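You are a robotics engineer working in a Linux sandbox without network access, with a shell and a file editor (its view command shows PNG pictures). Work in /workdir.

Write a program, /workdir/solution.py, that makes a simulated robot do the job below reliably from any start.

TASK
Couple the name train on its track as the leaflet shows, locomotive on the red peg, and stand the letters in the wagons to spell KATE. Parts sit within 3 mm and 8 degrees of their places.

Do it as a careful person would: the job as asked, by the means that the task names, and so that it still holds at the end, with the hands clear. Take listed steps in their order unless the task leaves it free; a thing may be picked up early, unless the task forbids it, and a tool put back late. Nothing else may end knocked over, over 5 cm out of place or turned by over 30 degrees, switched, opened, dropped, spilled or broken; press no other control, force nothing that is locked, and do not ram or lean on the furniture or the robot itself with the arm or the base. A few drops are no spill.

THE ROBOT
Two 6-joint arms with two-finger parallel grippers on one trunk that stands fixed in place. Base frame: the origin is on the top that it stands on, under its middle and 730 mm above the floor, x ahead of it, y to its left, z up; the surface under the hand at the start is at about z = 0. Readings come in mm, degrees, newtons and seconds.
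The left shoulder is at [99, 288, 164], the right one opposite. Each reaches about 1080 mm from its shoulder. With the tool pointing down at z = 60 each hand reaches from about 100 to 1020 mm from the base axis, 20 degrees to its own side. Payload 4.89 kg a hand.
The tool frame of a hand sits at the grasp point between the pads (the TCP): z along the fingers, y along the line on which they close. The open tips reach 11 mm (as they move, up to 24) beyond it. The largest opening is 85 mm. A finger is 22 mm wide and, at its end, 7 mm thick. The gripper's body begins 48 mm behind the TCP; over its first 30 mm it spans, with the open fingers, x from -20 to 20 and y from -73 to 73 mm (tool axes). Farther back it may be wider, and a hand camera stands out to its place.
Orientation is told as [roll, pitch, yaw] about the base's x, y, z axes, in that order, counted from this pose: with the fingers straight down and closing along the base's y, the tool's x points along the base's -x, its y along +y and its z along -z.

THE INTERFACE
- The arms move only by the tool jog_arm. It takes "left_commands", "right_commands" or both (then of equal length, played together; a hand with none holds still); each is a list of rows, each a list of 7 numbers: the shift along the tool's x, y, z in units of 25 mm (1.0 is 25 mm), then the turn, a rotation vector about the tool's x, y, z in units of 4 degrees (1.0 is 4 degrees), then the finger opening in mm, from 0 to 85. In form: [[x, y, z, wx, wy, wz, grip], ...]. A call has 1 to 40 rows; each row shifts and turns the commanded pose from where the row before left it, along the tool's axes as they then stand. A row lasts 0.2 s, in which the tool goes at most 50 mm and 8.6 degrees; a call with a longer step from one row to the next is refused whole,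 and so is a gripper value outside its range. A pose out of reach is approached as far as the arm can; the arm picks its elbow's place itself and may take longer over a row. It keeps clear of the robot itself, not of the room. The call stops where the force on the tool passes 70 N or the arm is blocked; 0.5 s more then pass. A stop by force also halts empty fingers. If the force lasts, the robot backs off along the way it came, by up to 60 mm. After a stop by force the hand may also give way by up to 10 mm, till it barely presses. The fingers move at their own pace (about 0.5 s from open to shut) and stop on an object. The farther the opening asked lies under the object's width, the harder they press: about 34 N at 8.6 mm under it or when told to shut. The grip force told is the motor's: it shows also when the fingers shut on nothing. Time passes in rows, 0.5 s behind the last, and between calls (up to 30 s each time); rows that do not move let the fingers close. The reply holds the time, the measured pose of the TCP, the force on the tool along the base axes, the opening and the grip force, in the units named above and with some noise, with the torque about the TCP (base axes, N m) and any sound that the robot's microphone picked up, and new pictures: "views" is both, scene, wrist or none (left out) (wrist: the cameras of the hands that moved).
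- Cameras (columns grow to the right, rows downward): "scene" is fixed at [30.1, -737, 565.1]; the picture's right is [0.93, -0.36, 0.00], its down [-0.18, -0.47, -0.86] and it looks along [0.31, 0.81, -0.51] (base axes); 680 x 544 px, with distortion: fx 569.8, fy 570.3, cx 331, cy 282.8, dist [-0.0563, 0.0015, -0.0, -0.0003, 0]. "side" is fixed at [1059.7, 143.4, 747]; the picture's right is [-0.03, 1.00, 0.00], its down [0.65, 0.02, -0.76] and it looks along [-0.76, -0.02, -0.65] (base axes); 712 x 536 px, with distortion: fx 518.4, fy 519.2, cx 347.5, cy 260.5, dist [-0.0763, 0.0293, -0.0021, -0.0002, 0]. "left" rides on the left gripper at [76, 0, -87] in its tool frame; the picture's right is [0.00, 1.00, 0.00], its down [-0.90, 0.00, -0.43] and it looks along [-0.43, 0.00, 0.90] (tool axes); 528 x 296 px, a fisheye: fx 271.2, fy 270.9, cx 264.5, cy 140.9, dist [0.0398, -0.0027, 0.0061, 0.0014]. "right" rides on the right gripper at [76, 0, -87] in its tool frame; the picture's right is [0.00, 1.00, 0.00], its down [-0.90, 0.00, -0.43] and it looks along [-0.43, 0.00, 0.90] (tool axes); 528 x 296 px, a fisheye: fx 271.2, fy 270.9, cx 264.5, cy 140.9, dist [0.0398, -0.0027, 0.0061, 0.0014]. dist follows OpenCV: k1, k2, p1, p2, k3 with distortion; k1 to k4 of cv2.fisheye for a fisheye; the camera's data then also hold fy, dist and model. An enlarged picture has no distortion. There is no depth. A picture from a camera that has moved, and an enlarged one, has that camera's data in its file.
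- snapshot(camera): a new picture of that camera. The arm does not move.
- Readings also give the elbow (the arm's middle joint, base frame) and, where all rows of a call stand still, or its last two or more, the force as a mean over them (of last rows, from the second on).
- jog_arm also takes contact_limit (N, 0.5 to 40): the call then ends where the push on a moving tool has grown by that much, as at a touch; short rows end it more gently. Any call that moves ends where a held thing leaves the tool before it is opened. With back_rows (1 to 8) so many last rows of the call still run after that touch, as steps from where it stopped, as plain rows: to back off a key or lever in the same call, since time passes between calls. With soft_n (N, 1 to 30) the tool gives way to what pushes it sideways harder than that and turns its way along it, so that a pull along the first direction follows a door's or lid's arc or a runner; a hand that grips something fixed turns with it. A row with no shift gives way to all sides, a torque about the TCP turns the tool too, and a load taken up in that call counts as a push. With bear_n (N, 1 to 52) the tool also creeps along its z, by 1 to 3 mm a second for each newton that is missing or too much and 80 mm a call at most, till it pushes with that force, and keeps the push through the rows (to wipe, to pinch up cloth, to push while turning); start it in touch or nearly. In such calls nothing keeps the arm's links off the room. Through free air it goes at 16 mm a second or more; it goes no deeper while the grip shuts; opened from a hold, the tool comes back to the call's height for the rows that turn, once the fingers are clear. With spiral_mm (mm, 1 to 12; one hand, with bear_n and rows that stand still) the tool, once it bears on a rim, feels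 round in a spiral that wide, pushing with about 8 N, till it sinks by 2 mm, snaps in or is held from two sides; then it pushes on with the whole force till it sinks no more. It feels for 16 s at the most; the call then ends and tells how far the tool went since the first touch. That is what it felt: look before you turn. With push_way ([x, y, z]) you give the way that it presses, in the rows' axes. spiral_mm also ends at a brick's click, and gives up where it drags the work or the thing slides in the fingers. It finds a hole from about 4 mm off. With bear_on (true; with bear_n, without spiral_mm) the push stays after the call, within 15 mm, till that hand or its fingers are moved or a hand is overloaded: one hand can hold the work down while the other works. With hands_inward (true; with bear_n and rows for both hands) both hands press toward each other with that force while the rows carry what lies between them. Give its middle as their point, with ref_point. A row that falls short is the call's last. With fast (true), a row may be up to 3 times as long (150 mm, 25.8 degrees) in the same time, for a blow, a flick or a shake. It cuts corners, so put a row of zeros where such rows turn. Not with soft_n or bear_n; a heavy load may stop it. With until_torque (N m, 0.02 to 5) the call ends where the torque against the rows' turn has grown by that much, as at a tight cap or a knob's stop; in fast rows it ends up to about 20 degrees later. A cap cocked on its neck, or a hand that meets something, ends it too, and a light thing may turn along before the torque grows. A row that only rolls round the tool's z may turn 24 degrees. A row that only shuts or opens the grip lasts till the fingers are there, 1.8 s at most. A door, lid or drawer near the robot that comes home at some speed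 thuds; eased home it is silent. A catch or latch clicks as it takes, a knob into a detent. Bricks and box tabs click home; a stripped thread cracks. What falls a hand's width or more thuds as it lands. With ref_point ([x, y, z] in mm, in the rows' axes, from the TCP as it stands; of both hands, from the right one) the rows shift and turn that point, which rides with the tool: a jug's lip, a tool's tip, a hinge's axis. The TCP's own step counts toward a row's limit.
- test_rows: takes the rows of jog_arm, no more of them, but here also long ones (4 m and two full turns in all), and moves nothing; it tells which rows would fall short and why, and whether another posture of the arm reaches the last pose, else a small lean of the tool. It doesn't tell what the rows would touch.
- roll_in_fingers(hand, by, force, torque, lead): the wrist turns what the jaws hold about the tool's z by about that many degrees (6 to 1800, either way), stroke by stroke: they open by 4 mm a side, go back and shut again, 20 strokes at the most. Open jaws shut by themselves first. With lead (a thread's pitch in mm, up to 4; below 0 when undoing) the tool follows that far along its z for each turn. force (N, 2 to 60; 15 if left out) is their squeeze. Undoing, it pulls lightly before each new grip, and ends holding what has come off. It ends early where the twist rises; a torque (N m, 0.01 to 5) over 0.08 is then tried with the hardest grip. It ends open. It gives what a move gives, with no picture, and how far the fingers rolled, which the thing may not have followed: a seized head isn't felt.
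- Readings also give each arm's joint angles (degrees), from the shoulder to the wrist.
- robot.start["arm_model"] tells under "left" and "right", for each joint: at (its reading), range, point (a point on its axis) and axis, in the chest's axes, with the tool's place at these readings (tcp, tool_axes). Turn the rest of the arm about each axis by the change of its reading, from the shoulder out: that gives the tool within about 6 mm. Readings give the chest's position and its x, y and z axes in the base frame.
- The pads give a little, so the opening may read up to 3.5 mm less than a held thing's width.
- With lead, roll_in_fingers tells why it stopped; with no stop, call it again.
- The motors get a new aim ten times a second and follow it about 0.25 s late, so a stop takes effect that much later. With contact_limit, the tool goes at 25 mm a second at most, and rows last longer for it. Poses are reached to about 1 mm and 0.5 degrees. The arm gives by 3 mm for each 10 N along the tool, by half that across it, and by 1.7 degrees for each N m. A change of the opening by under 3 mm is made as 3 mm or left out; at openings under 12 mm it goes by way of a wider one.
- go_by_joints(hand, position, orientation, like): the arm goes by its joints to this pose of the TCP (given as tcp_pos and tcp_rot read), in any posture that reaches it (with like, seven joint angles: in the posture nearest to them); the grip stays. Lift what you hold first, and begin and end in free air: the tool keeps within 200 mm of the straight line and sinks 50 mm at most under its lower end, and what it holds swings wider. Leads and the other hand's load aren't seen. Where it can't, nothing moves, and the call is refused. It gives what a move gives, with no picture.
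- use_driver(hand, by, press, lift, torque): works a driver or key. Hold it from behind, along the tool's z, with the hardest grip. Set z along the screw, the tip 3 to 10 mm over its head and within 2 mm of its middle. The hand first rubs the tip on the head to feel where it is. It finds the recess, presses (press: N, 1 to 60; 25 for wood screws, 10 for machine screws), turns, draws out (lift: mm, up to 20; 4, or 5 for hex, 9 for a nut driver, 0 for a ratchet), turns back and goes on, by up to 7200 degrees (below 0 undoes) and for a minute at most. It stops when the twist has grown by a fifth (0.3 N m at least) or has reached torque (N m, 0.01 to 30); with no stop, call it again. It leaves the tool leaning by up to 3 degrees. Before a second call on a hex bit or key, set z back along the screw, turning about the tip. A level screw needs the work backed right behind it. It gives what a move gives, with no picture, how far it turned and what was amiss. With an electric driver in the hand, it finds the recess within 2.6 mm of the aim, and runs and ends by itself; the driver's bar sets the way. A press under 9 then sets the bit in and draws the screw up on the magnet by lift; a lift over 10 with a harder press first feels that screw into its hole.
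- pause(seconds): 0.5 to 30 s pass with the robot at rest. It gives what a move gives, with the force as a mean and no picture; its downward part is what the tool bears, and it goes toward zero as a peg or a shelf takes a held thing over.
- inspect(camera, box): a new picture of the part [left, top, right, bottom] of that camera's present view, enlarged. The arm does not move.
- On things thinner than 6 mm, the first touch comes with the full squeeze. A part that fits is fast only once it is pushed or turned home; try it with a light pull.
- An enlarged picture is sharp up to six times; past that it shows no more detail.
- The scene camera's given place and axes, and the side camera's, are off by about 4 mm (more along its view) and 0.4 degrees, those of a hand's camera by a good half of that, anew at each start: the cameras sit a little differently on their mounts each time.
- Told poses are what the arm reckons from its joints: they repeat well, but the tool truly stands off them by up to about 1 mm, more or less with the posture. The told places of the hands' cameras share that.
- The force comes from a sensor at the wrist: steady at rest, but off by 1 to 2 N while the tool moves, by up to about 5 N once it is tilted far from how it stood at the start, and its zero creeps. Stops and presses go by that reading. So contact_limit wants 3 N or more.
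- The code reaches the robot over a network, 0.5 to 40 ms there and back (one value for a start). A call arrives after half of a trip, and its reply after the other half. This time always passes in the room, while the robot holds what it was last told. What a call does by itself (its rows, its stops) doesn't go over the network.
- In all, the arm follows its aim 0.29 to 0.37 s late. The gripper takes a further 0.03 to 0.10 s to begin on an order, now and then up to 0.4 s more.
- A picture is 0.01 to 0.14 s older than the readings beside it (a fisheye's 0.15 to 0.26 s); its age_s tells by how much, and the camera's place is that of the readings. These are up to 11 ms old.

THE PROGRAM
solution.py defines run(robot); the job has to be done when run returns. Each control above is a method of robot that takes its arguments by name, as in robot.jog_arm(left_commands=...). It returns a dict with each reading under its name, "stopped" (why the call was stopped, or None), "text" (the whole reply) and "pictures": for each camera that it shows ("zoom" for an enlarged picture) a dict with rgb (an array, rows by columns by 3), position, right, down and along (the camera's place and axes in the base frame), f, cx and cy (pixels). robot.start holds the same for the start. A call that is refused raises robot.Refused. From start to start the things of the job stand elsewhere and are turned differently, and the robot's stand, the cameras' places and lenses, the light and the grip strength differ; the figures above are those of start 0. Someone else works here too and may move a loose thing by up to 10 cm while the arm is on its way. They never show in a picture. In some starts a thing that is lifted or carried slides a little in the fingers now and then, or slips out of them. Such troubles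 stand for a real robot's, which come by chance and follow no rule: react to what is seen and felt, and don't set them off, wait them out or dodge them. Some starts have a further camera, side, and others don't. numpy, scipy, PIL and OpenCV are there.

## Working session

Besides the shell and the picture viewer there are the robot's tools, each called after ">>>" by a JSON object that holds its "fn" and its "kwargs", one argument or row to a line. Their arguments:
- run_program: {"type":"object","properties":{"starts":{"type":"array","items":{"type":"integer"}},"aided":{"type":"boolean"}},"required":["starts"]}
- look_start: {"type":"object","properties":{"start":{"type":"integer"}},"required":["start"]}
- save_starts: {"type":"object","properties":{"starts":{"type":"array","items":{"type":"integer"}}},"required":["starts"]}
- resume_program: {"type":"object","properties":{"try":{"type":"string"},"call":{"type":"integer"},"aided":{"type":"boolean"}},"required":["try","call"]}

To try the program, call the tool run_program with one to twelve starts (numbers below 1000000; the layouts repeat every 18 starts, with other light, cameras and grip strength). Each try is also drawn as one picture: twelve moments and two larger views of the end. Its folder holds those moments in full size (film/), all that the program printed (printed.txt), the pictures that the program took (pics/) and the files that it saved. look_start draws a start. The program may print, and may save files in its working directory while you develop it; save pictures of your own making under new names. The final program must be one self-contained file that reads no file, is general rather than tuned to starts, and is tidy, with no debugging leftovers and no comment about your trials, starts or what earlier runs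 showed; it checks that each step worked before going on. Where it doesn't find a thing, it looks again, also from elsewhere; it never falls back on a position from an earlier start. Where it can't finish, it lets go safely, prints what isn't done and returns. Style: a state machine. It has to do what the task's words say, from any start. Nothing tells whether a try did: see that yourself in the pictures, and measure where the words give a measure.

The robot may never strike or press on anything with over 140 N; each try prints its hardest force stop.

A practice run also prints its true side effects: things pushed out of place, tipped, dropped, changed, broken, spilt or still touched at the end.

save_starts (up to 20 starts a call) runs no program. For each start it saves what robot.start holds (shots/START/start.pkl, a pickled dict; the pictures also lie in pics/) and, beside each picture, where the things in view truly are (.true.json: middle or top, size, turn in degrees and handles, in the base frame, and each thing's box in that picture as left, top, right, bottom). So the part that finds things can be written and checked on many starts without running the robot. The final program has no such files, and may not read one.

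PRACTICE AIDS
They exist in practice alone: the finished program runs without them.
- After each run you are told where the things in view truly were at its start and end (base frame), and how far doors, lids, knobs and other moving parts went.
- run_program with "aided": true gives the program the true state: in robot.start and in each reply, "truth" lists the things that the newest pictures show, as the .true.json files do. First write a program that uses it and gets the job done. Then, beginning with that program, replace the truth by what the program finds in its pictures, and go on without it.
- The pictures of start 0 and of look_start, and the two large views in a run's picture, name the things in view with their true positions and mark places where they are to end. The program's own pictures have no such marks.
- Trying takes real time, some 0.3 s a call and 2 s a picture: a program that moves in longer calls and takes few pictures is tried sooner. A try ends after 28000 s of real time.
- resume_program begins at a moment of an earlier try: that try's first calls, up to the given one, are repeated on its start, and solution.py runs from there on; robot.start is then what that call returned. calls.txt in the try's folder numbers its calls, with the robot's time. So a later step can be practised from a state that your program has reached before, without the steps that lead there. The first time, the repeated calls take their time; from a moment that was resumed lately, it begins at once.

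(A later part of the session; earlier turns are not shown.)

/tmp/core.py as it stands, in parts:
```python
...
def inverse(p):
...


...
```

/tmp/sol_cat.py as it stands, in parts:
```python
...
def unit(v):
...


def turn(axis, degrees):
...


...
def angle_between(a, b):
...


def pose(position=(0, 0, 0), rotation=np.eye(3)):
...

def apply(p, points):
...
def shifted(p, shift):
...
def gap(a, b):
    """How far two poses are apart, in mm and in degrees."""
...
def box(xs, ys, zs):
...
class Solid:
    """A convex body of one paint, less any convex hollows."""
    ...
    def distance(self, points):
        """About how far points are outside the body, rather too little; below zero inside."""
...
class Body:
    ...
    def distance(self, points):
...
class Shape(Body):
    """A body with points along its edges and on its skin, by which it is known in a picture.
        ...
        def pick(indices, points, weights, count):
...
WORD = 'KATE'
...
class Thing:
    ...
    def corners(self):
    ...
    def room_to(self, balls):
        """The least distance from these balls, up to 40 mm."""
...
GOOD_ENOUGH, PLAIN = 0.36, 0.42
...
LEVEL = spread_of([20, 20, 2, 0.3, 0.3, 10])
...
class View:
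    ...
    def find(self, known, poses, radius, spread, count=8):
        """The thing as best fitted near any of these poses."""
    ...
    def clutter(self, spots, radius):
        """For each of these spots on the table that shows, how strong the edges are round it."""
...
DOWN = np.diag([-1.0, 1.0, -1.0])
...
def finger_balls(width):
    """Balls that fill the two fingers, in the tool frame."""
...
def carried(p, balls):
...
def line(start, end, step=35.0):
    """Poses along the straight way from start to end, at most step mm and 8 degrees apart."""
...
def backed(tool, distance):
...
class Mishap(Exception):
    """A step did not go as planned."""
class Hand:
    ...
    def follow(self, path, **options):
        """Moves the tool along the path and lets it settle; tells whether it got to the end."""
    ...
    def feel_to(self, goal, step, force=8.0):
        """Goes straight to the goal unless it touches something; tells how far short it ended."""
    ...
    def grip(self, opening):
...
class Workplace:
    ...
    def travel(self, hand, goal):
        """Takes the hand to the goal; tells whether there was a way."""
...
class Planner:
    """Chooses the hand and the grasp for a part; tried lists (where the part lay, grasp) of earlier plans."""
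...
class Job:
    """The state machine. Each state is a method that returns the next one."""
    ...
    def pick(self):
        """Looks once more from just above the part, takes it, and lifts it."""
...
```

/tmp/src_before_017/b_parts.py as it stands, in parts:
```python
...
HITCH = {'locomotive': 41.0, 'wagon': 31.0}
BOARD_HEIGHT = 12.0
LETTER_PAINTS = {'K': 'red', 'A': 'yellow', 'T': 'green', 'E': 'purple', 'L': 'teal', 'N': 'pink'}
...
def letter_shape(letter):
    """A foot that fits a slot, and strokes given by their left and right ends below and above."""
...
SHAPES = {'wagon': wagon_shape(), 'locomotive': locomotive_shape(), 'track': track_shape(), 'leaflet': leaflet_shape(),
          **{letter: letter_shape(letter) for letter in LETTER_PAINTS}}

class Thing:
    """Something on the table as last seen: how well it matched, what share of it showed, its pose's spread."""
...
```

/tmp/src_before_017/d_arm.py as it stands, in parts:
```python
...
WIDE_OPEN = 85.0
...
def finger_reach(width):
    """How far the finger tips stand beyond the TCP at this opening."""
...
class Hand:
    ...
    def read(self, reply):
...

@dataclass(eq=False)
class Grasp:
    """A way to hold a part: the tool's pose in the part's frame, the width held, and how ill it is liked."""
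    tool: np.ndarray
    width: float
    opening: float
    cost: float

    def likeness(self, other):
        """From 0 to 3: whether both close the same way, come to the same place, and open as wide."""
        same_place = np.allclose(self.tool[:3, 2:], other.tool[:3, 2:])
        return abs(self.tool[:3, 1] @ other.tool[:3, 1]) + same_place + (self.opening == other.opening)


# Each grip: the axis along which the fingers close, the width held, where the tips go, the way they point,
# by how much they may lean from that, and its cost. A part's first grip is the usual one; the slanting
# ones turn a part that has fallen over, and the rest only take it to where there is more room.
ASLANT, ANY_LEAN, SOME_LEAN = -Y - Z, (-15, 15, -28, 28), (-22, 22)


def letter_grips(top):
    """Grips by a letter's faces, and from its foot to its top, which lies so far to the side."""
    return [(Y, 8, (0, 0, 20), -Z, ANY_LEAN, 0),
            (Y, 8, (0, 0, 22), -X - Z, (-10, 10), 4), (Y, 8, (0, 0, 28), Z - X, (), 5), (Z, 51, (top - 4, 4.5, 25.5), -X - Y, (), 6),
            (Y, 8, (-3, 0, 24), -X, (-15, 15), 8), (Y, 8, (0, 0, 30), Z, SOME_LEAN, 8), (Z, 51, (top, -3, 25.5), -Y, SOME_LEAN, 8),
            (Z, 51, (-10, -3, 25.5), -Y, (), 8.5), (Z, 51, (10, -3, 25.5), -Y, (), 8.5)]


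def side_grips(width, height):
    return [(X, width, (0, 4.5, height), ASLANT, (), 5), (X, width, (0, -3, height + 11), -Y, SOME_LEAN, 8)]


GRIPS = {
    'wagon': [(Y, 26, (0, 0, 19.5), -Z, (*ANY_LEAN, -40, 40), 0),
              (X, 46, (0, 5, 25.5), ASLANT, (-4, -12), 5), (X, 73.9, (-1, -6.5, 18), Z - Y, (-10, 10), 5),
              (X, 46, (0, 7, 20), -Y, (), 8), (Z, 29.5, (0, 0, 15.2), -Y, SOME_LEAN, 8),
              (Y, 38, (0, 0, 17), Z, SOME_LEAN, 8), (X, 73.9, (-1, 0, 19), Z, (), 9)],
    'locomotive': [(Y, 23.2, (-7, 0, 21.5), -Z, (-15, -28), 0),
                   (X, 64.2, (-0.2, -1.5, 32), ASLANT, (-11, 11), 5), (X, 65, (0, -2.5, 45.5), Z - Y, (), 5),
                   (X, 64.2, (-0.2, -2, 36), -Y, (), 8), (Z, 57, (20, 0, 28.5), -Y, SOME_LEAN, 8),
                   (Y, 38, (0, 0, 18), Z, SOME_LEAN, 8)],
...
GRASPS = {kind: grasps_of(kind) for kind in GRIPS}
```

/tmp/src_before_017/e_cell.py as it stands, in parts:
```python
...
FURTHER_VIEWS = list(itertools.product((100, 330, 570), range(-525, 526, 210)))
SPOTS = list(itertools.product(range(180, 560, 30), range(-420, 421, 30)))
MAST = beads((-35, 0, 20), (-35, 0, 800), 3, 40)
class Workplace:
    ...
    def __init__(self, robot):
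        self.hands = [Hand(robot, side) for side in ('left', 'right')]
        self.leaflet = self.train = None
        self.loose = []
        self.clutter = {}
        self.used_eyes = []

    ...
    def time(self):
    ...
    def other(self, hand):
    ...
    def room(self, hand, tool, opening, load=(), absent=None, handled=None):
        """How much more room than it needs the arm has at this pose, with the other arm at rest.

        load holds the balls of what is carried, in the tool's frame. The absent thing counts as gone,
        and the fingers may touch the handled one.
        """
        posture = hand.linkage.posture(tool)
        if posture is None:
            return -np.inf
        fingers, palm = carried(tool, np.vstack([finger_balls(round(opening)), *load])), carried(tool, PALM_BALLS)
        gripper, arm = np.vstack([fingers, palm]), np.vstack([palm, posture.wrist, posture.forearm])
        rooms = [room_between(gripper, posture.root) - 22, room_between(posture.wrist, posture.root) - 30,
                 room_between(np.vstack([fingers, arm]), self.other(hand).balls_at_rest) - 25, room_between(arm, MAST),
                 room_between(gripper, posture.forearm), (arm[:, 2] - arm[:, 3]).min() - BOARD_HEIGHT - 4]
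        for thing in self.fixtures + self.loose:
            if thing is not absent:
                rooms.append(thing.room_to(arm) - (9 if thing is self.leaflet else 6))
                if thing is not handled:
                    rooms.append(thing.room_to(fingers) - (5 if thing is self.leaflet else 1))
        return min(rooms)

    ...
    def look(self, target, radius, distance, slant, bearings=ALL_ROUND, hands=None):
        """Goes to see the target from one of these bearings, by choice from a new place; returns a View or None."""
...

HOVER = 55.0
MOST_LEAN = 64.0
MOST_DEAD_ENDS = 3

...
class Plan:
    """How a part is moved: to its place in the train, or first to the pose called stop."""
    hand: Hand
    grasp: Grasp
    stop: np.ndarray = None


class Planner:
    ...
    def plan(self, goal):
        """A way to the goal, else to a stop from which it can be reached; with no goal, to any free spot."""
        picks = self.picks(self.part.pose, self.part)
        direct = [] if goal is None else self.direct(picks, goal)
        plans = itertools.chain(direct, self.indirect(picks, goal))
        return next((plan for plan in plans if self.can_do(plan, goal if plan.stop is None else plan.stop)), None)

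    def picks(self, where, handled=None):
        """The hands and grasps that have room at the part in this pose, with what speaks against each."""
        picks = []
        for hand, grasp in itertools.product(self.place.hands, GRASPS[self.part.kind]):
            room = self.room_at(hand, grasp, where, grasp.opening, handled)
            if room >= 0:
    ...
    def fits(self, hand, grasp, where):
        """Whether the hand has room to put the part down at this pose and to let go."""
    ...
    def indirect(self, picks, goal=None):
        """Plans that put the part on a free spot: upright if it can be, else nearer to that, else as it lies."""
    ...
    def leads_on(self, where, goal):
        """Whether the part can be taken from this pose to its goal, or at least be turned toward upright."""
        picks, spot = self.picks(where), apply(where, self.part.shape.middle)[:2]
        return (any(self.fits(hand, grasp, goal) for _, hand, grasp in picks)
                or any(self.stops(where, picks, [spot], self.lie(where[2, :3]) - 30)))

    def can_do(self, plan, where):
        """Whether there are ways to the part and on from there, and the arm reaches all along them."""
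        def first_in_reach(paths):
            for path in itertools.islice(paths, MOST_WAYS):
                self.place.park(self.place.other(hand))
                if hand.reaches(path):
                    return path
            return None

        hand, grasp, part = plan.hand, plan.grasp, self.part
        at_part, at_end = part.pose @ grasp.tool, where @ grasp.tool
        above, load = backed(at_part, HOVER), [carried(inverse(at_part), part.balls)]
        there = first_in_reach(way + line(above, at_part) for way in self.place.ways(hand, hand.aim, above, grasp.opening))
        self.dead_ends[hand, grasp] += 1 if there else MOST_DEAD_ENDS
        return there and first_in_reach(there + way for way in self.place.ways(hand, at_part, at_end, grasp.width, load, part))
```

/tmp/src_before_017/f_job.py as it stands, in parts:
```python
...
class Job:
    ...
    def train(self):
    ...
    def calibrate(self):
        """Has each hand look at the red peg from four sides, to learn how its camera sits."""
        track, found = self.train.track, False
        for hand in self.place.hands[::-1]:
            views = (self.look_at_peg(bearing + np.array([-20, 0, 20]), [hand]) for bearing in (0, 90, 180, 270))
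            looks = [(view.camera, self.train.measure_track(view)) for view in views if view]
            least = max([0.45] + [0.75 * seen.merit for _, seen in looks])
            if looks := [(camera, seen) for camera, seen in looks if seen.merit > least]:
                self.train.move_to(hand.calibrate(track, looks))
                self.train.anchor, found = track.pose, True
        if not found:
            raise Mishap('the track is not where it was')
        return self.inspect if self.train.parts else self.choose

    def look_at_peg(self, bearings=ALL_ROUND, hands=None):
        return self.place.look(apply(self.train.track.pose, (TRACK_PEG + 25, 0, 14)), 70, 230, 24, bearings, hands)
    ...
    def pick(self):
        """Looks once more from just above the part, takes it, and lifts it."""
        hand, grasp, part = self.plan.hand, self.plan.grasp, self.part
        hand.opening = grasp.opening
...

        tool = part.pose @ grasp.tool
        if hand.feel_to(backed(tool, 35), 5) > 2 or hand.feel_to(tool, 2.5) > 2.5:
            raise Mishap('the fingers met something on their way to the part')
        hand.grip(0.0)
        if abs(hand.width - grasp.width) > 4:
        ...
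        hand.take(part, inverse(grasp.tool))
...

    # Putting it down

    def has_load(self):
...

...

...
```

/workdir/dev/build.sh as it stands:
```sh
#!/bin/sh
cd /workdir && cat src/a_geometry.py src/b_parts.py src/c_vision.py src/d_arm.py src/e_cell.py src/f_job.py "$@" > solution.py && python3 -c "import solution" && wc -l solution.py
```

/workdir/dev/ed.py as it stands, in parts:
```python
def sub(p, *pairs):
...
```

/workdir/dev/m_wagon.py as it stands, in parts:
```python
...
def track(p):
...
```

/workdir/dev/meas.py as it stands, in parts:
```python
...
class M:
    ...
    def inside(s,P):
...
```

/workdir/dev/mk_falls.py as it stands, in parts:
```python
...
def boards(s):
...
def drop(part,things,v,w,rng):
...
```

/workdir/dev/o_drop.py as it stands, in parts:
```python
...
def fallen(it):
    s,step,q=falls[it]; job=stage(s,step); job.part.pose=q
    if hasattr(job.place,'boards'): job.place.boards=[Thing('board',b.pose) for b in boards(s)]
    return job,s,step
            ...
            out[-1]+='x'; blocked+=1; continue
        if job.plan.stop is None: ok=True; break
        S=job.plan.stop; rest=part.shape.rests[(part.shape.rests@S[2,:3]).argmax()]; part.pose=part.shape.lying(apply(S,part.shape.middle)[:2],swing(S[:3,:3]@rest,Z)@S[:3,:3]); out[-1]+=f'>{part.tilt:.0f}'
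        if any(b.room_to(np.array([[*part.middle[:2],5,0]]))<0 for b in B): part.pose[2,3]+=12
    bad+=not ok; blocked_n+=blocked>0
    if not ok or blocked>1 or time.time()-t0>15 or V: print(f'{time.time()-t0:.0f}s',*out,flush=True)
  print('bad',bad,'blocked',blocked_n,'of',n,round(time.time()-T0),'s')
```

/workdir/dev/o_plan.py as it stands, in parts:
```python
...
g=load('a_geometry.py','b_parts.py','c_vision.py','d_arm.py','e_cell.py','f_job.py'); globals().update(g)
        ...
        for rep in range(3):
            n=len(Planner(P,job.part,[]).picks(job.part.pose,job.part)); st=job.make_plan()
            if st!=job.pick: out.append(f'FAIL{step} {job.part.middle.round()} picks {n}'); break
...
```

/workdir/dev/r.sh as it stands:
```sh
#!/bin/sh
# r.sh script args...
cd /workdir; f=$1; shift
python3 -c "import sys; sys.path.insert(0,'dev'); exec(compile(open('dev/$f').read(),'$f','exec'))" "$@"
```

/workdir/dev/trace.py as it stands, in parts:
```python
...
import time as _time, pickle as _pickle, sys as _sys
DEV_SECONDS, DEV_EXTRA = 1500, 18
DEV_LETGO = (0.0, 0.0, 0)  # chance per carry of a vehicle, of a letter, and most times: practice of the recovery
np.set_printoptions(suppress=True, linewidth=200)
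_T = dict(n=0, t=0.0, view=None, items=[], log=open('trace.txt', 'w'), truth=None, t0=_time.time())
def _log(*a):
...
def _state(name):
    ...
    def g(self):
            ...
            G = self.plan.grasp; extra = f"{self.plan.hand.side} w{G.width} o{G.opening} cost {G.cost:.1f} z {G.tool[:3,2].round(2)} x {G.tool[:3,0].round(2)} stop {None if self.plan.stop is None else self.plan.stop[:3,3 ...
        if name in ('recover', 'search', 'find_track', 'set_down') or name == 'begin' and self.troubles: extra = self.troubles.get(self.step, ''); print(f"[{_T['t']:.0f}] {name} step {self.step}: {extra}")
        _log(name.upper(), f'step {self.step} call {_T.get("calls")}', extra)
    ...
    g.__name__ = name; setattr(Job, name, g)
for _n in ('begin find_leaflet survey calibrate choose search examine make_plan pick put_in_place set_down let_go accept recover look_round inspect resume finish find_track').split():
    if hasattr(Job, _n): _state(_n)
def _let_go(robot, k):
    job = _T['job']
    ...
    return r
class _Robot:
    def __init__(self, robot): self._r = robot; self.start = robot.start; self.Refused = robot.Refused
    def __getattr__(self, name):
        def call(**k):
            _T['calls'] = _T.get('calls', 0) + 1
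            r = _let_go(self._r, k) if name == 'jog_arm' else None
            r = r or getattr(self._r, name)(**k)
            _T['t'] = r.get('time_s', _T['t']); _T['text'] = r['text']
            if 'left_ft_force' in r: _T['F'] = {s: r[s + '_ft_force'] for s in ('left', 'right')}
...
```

```bash
cd /workdir && tail -n1 /tmp/d2.log; cat dev/ed.py; cat > /tmp/e1.py <<'E'
import sys; sys.path.insert(0,'dev')
from ed import sub
sub('src/b_parts.py',
("""          **{letter: letter_shape(letter) for letter in LETTER_PAINTS}}""",
"""          'board': Shape([Solid('black', box((-120, 120), (-140, 140), (0, BOARD_HEIGHT)))], 8, [Z]),
          **{letter: letter_shape(letter) for letter in LETTER_PAINTS}}"""))
s=open('src/d_arm.py').read()
i=s.index('@dataclass(eq=False)')
s=s[:i]+'''@dataclass(eq=False)
class Grasp:
    """A way to hold a part: the tool's pose in the part's frame, the width held, and how ill it is liked."""
    tool: np.ndarray
    width: float
    opening: float
    cost: float

    def likeness(self, other):
        """From 0 to 3: whether both close the same way, come to the same place, and open as wide."""
        same_place = np.exp(-np.sum(gap(self.tool[:, [2, 3]], other.tool[:, [2, 3]])) / 10)
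        return abs(self.tool[:3, 1] @ other.tool[:3, 1]) + same_place + (self.opening == other.opening)


def grasps_at(tip, axis, pointing, width, cost):
    """The fingers close along the axis with their tips at this place, opened wide or narrowly before."""
    tool = pose(tip - finger_reach(width) * pointing, np.c_[np.cross(axis, pointing), axis, pointing])
    return [Grasp(tool, width, min(width + play, WIDE_OPEN), cost + extra) for play, extra in ((22, 0), (11, 1))]


# Each grip: the axis along which the fingers close, the width held, where the tips go, the way they point,
# by how much they may lean from that, and its cost. A part's first grip is the usual one; the others
# come in aslant, to turn a part that has fallen over.
ASLANT, ANY_LEAN = -Y - Z, (-15, 15, -28, 28)


def letter_grips(top):
    """Grips by a letter's faces, and from its foot to its top, which lies so far to the side."""
    return [(Y, 8, (0, 0, 20), -Z, ANY_LEAN, 0), (Y, 8, (0, 0, 22), -X - Z, (-10, 10), 4),
            (Y, 8, (0, 0, 28), Z - X, (), 5), (Z, 51, (top - 4, 4.5, 25.5), -X - Y, (), 6)]


GRIPS = {
    'wagon': [(Y, 26, (0, 0, 19.5), -Z, (*ANY_LEAN, -40, 40), 0),
              (X, 46, (0, 5, 25.5), ASLANT, (-4, -12), 5), (X, 73.9, (-1, -6.5, 18), Z - Y, (-10, 10), 5)],
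    'locomotive': [(Y, 23.2, (-7, 0, 21.5), -Z, (-15, -28), 0),
                   (X, 64.2, (-0.2, -1.5, 32), ASLANT, (-11, 11), 5), (X, 65, (0, -2.5, 45.5), Z - Y, (), 5)],
    'K': letter_grips(9) + [(X, 34, (0, 4.5, 42.5), ASLANT, (), 5)],
    'A': letter_grips(0),
    'T': letter_grips(0) + [(X, 34, (0, 4.5, 39.5), ASLANT, (), 5)],
    'E': letter_grips(0) + [(X, 30, (0, 4.5, 39.5), ASLANT, (), 5)]}


@functools.cache
def grasps_of(kind):
    """A part's grips from either side, with each lean, and with the camera either way."""
    grasps = []
    for axis, width, tip, way, leans, cost in GRIPS[kind]:
        mirrors = itertools.product(*((1, -1) if share else (1,) for share in way[:2]), (1,))
        for mirror, lean, sense in itertools.product(mirrors, (0, *leans), (1, -1)):
            pointing = turn(axis, lean) @ unit(way) * mirror
            lifted = (tip - 9 * abs(np.sin(np.radians(lean))) * unit(way)) * mirror
            unliked = 0 if cost else 3 * (sense < 0) if kind in HITCH else sense > 0
            grasps += grasps_at(lifted, sense * axis, pointing, width, cost + abs(lean) / 12 + unliked)
    return grasps


@functools.cache
def pinches_of(kind):
    """Grasps all round a part, wherever the pads find seats opposite each other; they take it out of a tight place."""
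    shape, grasps = SHAPES[kind], []
    for axis, angle in itertools.product((X, Y, Z), range(0, 360, 15)):
        pointing = turn(axis, angle) @ np.roll(axis, 1)
        frame = np.c_[np.cross(axis, pointing), axis, pointing]
        points = np.vstack([shape.edges, shape.skin]) @ frame
        for across, depth in itertools.product(np.arange(points[:, 0].min(), points[:, 0].max() + 1, 6), (7, 14)):
            strip = points[np.abs(points[:, 0] - across) < 12]
            tip = strip[:, 2].min() + depth
            between = strip[strip[:, 2] < tip + 1]
            low, high = between[:, 1].min(), between[:, 1].max()
            padded = between[(np.abs(between[:, 0] - across) < 10) & (between[:, 2] < tip - 1)]
            seats = [padded[np.abs(padded[:, 1] - side) < 0.5][:, ::2] for side in (low, high)]
            if (7 < high - low < WIDE_OPEN - 10 and all(map(len, seats)) and cdist(*seats).min() < 0.15 * (high - low)
                    and min(cdist(seat, seat).max() for seat in seats) > 4):
                middle = frame @ (across, (low + high) / 2, tip)
                cost = 10 + np.linalg.norm(middle - shape.middle) / 15 - depth / 7
                grasps += [grasp for sense in (1, -1) for grasp in grasps_at(middle, sense * axis, pointing, round(high - low), cost)]
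    return grasps
'''
s=s.replace("""        same_place = np.exp(-np.sum(gap(self.tool[:, [2, 3]], other.tool[:, [2, 3]])) / 10)
""","""        same_place = np.exp(-np.linalg.norm((self.tool - other.tool)[:3, 2:] * (30, 1)) / 8)
""")
open('src/d_arm.py','w').write(s)
sub('src/e_cell.py',
("""        self.loose = []
        self.clutter""","""        self.loose, self.boards = [], []
        self.clutter"""),
("""        and the fingers may touch the handled one.
""","""        and the fingers may touch the handled one, but not the boards beside it.
"""),
("""        for thing in self.fixtures + self.loose:
            if thing is not absent:""","""        for thing in self.fixtures + self.loose + (self.boards if handled else []):
            if thing is not absent:"""),
("""        picks = self.picks(self.part.pose, self.part)
        direct = [] if goal is None else self.direct(picks, goal)
        plans = itertools.chain(direct, self.indirect(picks, goal))
        return next((plan for plan in plans if self.can_do(plan, goal if plan.stop is None else plan.stop)), None)

    def picks(self, where, handled=None):
        \"\"\"The hands and grasps that have room at the part in this pose, with what speaks against each.\"\"\"
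        picks = []
        for hand, grasp in itertools.product(self.place.hands, GRASPS[self.part.kind]):
""","""        return next((plan for plan in self.plans(goal) if self.can_do(plan, goal if plan.stop is None else plan.stop)), None)

    def plans(self, goal):
        part = self.part
        picks = self.picks(grasps_of(part.kind), part.pose, part)
        if goal is not None:
            yield from self.direct(picks, goal)
        if len(self.tried) < 3:
            yield from self.indirect(picks, goal)
        yield from self.indirect(sorted(picks + self.picks(pinches_of(part.kind), part.pose, part), key=lambda pick: pick[0]), goal)

    def picks(self, grasps, where, handled=None):
        \"\"\"The hands and grasps that have room at the part in this pose, with what speaks against each.\"\"\"
        picks = []
        for hand, grasp in itertools.product(self.place.hands, grasps):
"""),
("picks, spot = self.picks(where), apply","picks, spot = self.picks(grasps_of(self.part.kind), where), apply"))
sub('dev/o_plan.py',(".picks(job.part.pose,job.part)",".picks(grasps_of(job.part.kind),job.part.pose,job.part)"))
sub('dev/o_drop.py',("[Thing('board',b.pose) for b in boards(s)]","""[Thing('board',shifted(b.pose,-3*Z)) for b in boards(s)]
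    for spot in SPOTS:
        for b in boards(s):
            c=apply(inverse(b.pose),box((spot[0]-48,spot[0]+48),(spot[1]-48,spot[1]+48),(6,))); inside=b.shape.distance(c)<0
            if inside.any() and not (inside.all() and b.pose[1,3]>0): job.place.clutter[spot]=1"""))
E
python3 /tmp/e1.py; cat > dev/x.py <<'E'
from o_plan import *
for k in ('wagon','locomotive',*'KATE'):
    t=time.time(); G=pinches_of(k); print(k,len(grasps_of(k)),len(G),round(time.time()-t,1),sorted(Counter(('XYZ'[abs(g.tool[:3,1]).argmax()],g.width) for g in G[::4]).items()))
E
dev/r.sh x.py
```

```text
bad 37 blocked 20 of 306 850 s
def sub(p, *pairs):
    s=open(p).read()
    for a,b in pairs:
        assert s.count(a)==1, (p, s.count(a), a[:70])
        s=s.replace(a,b)
    open(p,'w').write(s)
def between(p,a,b):
    s=open(p).read(); i=s.index(a); return s[i:s.index(b,i)] if b else s[i:]
wagon 76 2048 0.3 [(('X', 46), 123), (('X', 74), 5), (('Y', 10), 23), (('Y', 14), 16), (('Y', 26), 107), (('Y', 38), 129), (('Z', 22), 16), (('Z', 30), 93)]
locomotive 44 1676 0.3 [(('X', 25), 7), (('X', 28), 8), (('X', 64), 15), (('X', 66), 22), (('Y', 10), 23), (('Y', 14), 15), (('Y', 23), 12), (('Y', 26), 33), (('Y', 28), 114), (('Y', 38), 156), (('Z', 49), 10), (('Z', 57), 4)]
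K 76 3088 0.3 [(('X', 30), 8), (('X', 34), 144), (('Y', 8), 416), (('Z', 51), 204)]
A 68 2304 0.3 [(('X', 30), 8), (('X', 34), 74), (('Y', 8), 388), (('Z', 51), 106)]
T 76 3672 0.3 [(('X', 9), 56), (('X', 30), 113), (('X', 34), 114), (('Y', 8), 417), (('Z', 51), 218)]
E 76 3612 0.3 [(('X', 25), 18), (('X', 30), 262), (('Y', 8), 411), (('Z', 51), 212)]
```

```bash
cd /workdir; (dev/r.sh o_drop.py 1 > /tmp/d1.log 2>&1 &) ; (dev/r.sh o_drop.py 2 > /tmp/d2.log 2>&1 &); sleep 570; cat /tmp/d1.log /tmp/d2.log | cut -c1-150
```

```text
20s 64 L3 st7 T [ 405. -173.    4.] up[ 0.  1. -0.] r51/9>90 l34/5
2s 94 L5 st6 A [ 394. -206.    4.] up[0. 1. 0.] FAIL rooms track:-1 wagon:18
6s 143 L8 st5 K [439.  20.  18.] up[ 0.  -0.8 -0.6] FAIL rooms track:3 wagon:11 wagon:-2
19s 19 L1 st2 wagon [323.  91.  15.] up[-0.  0. -1.] l46/9>113 l46/6>0 r26/0
1s 27 L1 st6 A [ 384. -273.    4.] up[0. 1. 0.] FAIL rooms track:-1 wagon:13 board:-1
1s 42 L2 st6 A [ 442. -262.    4.] up[ 0. -1.  0.] FAIL rooms track:8 wagon:27 board:6
5s 91 L5 st5 K [ 368. -194.   17.] up[-0.   0.8  0.6] FAIL rooms track:-0 wagon:-0 wagon:-1
21s 121 L7 st2 wagon [321. -40.  23.] up[ 0.4 -0.1 -0.9] l46/9>113 l46/6>0 r26/0
```

```bash
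sleep 560; cat /tmp/d1.log /tmp/d2.log | cut -c1-150
```

```text
20s 64 L3 st7 T [ 405. -173.    4.] up[ 0.  1. -0.] r51/9>90 l34/5
2s 94 L5 st6 A [ 394. -206.    4.] up[0. 1. 0.] FAIL rooms track:-1 wagon:18
6s 143 L8 st5 K [439.  20.  18.] up[ 0.  -0.8 -0.6] FAIL rooms track:3 wagon:11 wagon:-2
8s 145 L8 st6 A [438.  41.  16.] up[-0.3  0.8 -0.5] FAIL rooms track:-1 wagon:-2 wagon:5 K:13
16s 162 L9 st6 A [ 307. -122.   36.] up[-0.6 -0.2 -0.8] r8/11>107 r8/5>0 l8/0
16s 186 L10 st8 E [ 322. -271.   21.] up[-0.2  0.8 -0.5] r30/10>90 r30/5>0 r8/0
11s 215 L12 st7 T [248. -97.  13.] up[ 0.   0.9 -0.4] FAIL rooms track:-2 wagon:17 wagon:0 wagon:21 A:29
20s 251 L14 st7 T [ 437. -134.   12.] up[-0.  -0.9 -0.3] l51/9>90 l8/5>0 r8/0
1s 281 L16 st6 A [ 425. -140.    9.] up[ 0.5 -0.9 -0.1] FAIL rooms track:-2 wagon:20
19s 19 L1 st2 wagon [323.  91.  15.] up[-0.  0. -1.] l46/9>113 l46/6>0 r26/0
1s 27 L1 st6 A [ 384. -273.    4.] up[0. 1. 0.] FAIL rooms track:-1 wagon:13 board:-1
1s 42 L2 st6 A [ 442. -262.    4.] up[ 0. -1.  0.] FAIL rooms track:8 wagon:27 board:6
5s 91 L5 st5 K [ 368. -194.   17.] up[-0.   0.8  0.6] FAIL rooms track:-0 wagon:-0 wagon:-1
21s 121 L7 st2 wagon [321. -40.  23.] up[ 0.4 -0.1 -0.9] l46/9>113 l46/6>0 r26/0
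17s 139 L8 st3 wagon [450. 127.  19.] up[-0.  1. -0.] r46/10>0 l26/0
7s 144 L8 st6 A [361.  -1.  17.] up[-0.   0.8 -0.6] FAIL rooms track:0 wagon:21 wagon:-1 wagon:15 K:28
3s 151 L8 st8 E [ 342. -176.    4.] up[ 0. -1.  0.] FAIL rooms track:6 wagon:30 board:-1
20s 156 L9 st3 wagon [374. -50.  15.] up[-0.  0. -1.] r46/9>113 r46/6>0 r26/0
2s 162 L9 st6 A [ 360. -276.    4.] up[ 0. -1.  0.] FAIL rooms track:-2 wagon:23 board:-1
15s 195 L11 st6 A [ 260. -372.   16.] up[ 0. -1.  0.] r51/9>90 l51/6>107 l8/5>0 l8/0
5s 210 L12 st5 K [ 331. -121.   17.] up[0.  0.8 0.6] FAIL rooms track:2 wagon:25 wagon:-1 wagon:9
20s 211 L12 st5 K [345. -33.  17.] up[ 1. -0.  0.] l8/10>0 l8/0
```

```bash
cd /workdir; sleep 100; tail -n3 /tmp/d1.log /tmp/d2.log | cut -c1-150; cat > /tmp/e2.py <<'E'
import sys; sys.path.insert(0,'dev')
from ed import sub
sub('src/e_cell.py',
('''    """How a part is moved: to its place in the train, or first to the pose called stop."""''',
 '''    """How a part is moved: to its place in the train, or first to the pose called stop; a grasp of no width drags it."""'''),
("""        if goal is not None:
            yield from self.direct(picks, goal)
        if len(self.tried) < 3:
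            yield from self.indirect(picks, goal)
        yield from self.indirect(sorted(picks + self.picks(pinches_of(part.kind), part.pose, part), key=lambda pick: pick[0]), goal)
""","""        if len(self.tried) % 5 == 4:
            yield from self.drags()
        if goal is not None:
            yield from self.direct(picks, goal)
        if len(self.tried) < 2:
            yield from self.indirect(picks, goal)
        picks = sorted(picks + self.picks(pinches_of(part.kind), part.pose, part), key=lambda pick: pick[0])
        yield from self.indirect(picks, goal)
        yield from self.drags()
"""),
("""    def plans(self, goal):
""","""    def plans(self, goal):
        \"\"\"All plans, the plainest first; where several tries have come to nothing, the others move up.\"\"\"
"""),
("""    def can_do(self, plan, where):""","""    def drags(self):
        \"\"\"Plans that set the shut fingers on the part and draw it along, to where it has the most room first.\"\"\"
        def room(shift):
            return min(thing.room_to(part.balls + np.r_[shift, 0]) for thing in others if thing is not part)

        part, place = self.part, self.place
        others = place.fixtures + place.loose + (place.boards if part.corners[:, 2].min() < BOARD_HEIGHT / 2 else [])
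        shifts = [DRAG * turn(Z, bearing) @ X for bearing in range(0, 360, 15)]
        shifts = [shift for shift in shifts if min(room(share * shift) for share in (0.2, 0.5, 1)) > min(room(0 * X), 0) - 0.5]
        tops = apply(part.pose, part.shape.skin[part.shape.normals @ part.pose[2, :3] > 0.5])
        for shift in sorted(shifts, key=room, reverse=True)[sum(not grasp.width for grasp in self.tried)::2]:
            grasps = []
            for top, lean, spin in itertools.product(tops[::len(tops) // 12 + 1], (0, 20, 40), range(0, 360, 45)):
                tool = backed(pose(top, turn(np.cross(Z, shift), lean) @ turn(Z, spin) @ DOWN), finger_reach(0))
                tool = shifted(tool, -part.room_to(carried(tool, finger_balls(0))) * Z)
                grasps.append(Grasp(inverse(part.pose) @ tool, 0, 0.0, np.linalg.norm(top - part.middle - shift / 4) / 6 + lean / 20))
            plans = (Plan(hand, grasp, shifted(part.pose, shift)) for _, hand, grasp in self.picks(grasps, part.pose, part))
            yield from itertools.islice((plan for plan in plans if self.fits(plan.hand, plan.grasp, plan.stop)), 3)

    def can_do(self, plan, where):"""),
("""HOVER = 55.0
""","""HOVER = 55.0
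DRAG = 40.0
"""))
sub('src/f_job.py',
("""        tool = part.pose @ grasp.tool
        if hand.feel_to(backed(tool, 35), 5) > 2 or""","""        tool = part.pose @ grasp.tool
        if not grasp.width:
            return self.drag
        if hand.feel_to(backed(tool, 35), 5) > 2 or"""),
("""    # Putting it down
""","""    def drag(self):
        \"\"\"Bears on the part with the shut fingers and draws it to where it has more room.\"\"\"
        hand, part = self.plan.hand, self.part
        tool, shift = part.pose @ self.plan.grasp.tool, (self.plan.stop - part.pose)[:3, 3] * (1, 1, 0)
        if hand.feel_to(shifted(tool, 6 * Z), 4) > 3:
            raise Mishap('the fingers met something on their way to the part')
        hand.feel_to(shifted(tool, -5 * Z), 1.2, 4)
        hand.follow(line(hand.aim, shifted(hand.aim, shift), 1.5), bear_n=5, push_way=list(-hand.aim[2, :3]))
        part.pose = self.plan.stop
        hand.feel_to(shifted(hand.aim, 30 * Z), 5, 15)
        return self.choose

    # Putting it down
"""),
("""        return self.inspect if self.train.parts else self.choose

    def look_at_peg""","""        return self.inspect if self.train.parts else self.find_boards

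    def find_boards(self):
        \"\"\"Finds the boards that the parts are laid out on, since a finger must not come down on one.\"\"\"
        self.place.boards = []
        for spot in BOARD_VIEWS:
            view = self.place.look(np.r_[spot, 0.0], 330, 600, 15)
            poses = [pose(spot + aside, turn(Z, yaw)) for aside in box((-90, 0, 90), (-90, 0, 90), (0,)) for yaw in range(0, 180, 3)]
            if view and (board := view.find(Thing('board', None), poses, 50, LEVEL)).merit > PLAIN:
                self.place.boards.append(Thing('board', shifted(board.pose, -3 * Z)))
        return self.choose

    def look_at_peg"""))
sub('src/e_cell.py',("SPOTS = list(","BOARD_VIEWS = np.array([(330, -330, 0), (330, 330, 0)])\nSPOTS = list("))
sub('src/f_job.py',("np.r_[spot, 0.0], 330","spot, 330"))
sub('dev/o_drop.py',("        if job.plan.stop is None: ok=True; break\n","""        if job.plan.stop is None: ok=True; break
        if not G.width:
            out[-1]+=f' drag{(job.plan.stop-part.pose)[:2,3].round()} lean{angle_between(tool[:3,2],-Z):.0f}'; part.pose=job.plan.stop
            part.pose=drop(part,[t for t in P.fixtures+P.loose+B if t is not part],np.zeros(3),np.zeros(3),np.random.default_rng(0)); continue
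"""))
sub('dev/trace.py',("resume finish find_track'","resume finish find_track find_boards drag'"))
E
python3 /tmp/e2.py; (V=1 ONLY=94,143,145,215,281 dev/r.sh o_drop.py 1 > /tmp/d1.log 2>&1 &) ; V=1 ONLY=27,42,91,144,151,162,210 dev/r.sh o_drop.py 2; cat /tmp/d1.log
```

```text
==> /tmp/d1.log <==
20s 251 L14 st7 T [ 437. -134.   12.] up[-0.  -0.9 -0.3] l51/9>90 l8/5>0 r8/0
1s 281 L16 st6 A [ 425. -140.    9.] up[ 0.5 -0.9 -0.1] FAIL rooms track:-2 wagon:20
bad 5 blocked 0 of 306 1184 s

==> /tmp/d2.log <==
15s 195 L11 st6 A [ 260. -372.   16.] up[ 0. -1.  0.] r51/9>90 l51/6>107 l8/5>0 l8/0
5s 210 L12 st5 K [ 331. -121.   17.] up[0.  0.8 0.6] FAIL rooms track:2 wagon:25 wagon:-1 wagon:9
20s 211 L12 st5 K [345. -33.  17.] up[ 1. -0.  0.] l8/10>0 l8/0
11s 27 L1 st6 A [ 384. -273.    4.] up[0. 1. 0.] r0/1 drag[-40.   0.] lean0 r34/10>90 r51/6>107 l8/5>0 r8/0
12s 42 L2 st6 A [ 442. -262.    4.] up[ 0. -1.  0.] r0/1 drag[28. 28.] lean0 l51/6>107 l8/5>0 r8/0
20s 91 L5 st5 K [ 368. -194.   17.] up[-0.   0.8  0.6] r0/1 drag[40.  0.] lean0 r34/11>0 r8/0
20s 144 L8 st6 A [361.  -1.  17.] up[-0.   0.8 -0.6] l0/0 drag[-40.   0.] lean0 l34/10>90 l51/6>107 l8/5>0 l8/0
8s 151 L8 st8 E [ 342. -176.    4.] up[ 0. -1.  0.] r0/1 drag[-28.  28.] lean0 l51/6>90 r8/5>0 r8/0
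9s 162 L9 st6 A [ 360. -276.    4.] up[ 0. -1.  0.] r0/1 drag[35. 20.] lean0 r51/9>107 r8/5>0 l8/0
12s 210 L12 st5 K [ 331. -121.   17.] up[0.  0.8 0.6] r0/2 drag[40.  0.] lean0 l34/11>0 l8/0
bad 0 blocked 0 of 7 94 s
14s 94 L5 st6 A [ 394. -206.    4.] up[0. 1. 0.] r0/1 drag[40.  0.] lean0 r51/6>107 r8/5>0 r8/0
19s 143 L8 st5 K [439.  20.  18.] up[ 0.  -0.8 -0.6] l0/1 drag[39. 10.] lean0 l34/10>90 l51/6>90 r8/4
26s 145 L8 st6 A [438.  41.  16.] up[-0.3  0.8 -0.5] l0/0 drag[40.  0.] lean0 l34/10>90 l51/6>107 l8/5>0 l8/0
17s 215 L12 st7 T [248. -97.  13.] up[ 0.   0.9 -0.4] l0/1 drag[-40.   0.] lean0 r34/5
8s 281 L16 st6 A [ 425. -140.    9.] up[ 0.5 -0.9 -0.1] r0/1 drag[35. 20.] lean0 r51/6>107 l8/5>0 l8/0
bad 0 blocked 0 of 5 85 s
```

```bash
cd /workdir; cat > /tmp/e3.py <<'E'
import sys; sys.path.insert(0,'dev')
from ed import sub, between
old=between('dev/trace.py','def _let_go(robot, k):','class _Robot:')
sub('dev/trace.py',(old,'''_put = Job.put_in_place
def _put_in_place(self):
    if 'rng' not in _T: _T['rng'] = np.random.default_rng(int(self.robot.start['pictures']['scene']['rgb'].sum())); _T['lets'] = []
    rng, hand, P = _T['rng'], self.plan.hand, self.place
    if len(_T['lets']) < DEV_LETGO[2] and self.step not in _T['lets'] and rng.random() < DEV_LETGO[self.part.kind in WORD]:
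        _T['lets'].append(self.step)
        for _ in range(10):
            u = rng.random(); others = [t for t in P.loose if t.kind in LETTER_PAINTS and t.kind in 'KATE']
            if u < 0.6: spot = apply(self.train.track.pose, (rng.uniform(-120, 190), rng.choice((-1, 1)) * rng.uniform(33, 55), 0))
            elif u < 0.8 and P.leaflet: spot = apply(P.leaflet.pose, (rng.uniform(-200, 200), rng.uniform(-35, 0), 0))
            elif P.boards: spot = apply(P.boards[0].pose, turn(Z, 0) @ (rng.uniform(-130, 130), rng.uniform(-150, 150), 0)); spot[1] = P.boards[0].corners[:, 1].max() + rng.uniform(-10, 30)
            else: continue
            R = turn(Z, rng.uniform(-70, 70)) @ turn(rng.normal(size=3) * (1, 1, 0), 20) @ hand.tool[:3, :3]
            tool = pose(np.r_[spot[:2], 0] - R @ (inverse(hand.tool) @ np.r_[self.part.middle, 1])[:3] + 120 * Z, R)
            if P.room(hand, tool, 40) > 3 and P.travel(hand, tool):
                hand.grip(min(hand.width + 25, 85)); _T['drag'] = rng.random() < DEV_DRAG
                print(f"[{_T['t']:.0f}] practice let go of {self.part.kind} at", spot[:2].round())
                raise Mishap('practice')
    return _put(self)
_put_in_place.__name__ = 'put_in_place'; Job.put_in_place = _put_in_place
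_plans = Planner.plans
def _dev_plans(self, goal):
    if _T.pop('drag', False): yield from self.drags()
    yield from _plans(self, goal)
Planner.plans = _dev_plans
'''),
("""            r = _let_go(self._r, k) if name == 'jog_arm' else None
            r = r or getattr(self._r, name)(**k)
""","""            r = getattr(self._r, name)(**k)
            if 'bear_n' in k: _log('  BEAR', r['text'][:420].replace('\\n', ' | '))
"""),
("DEV_LETGO = (0.0, 0.0, 0)","DEV_DRAG = 0.35\nDEV_LETGO = (0.1, 0.8, 3)"),
("DEV_SECONDS, DEV_EXTRA = 1500, 18","DEV_SECONDS, DEV_EXTRA = 1700, 24"),
("""        if name in ('recover', 'search', 'find_track', 'set_down')""","""        if name == 'drag': print(f"[{_T['t']:.0f}] drag"); extra = (self.plan.stop - self.part.pose)[:3, 3].round()
        if name in ('recover', 'search', 'find_track')"""))
E
python3 /tmp/e3.py; dev/build.sh dev/trace.py; rm -f trace.txt
```

```text
1973 solution.py
```

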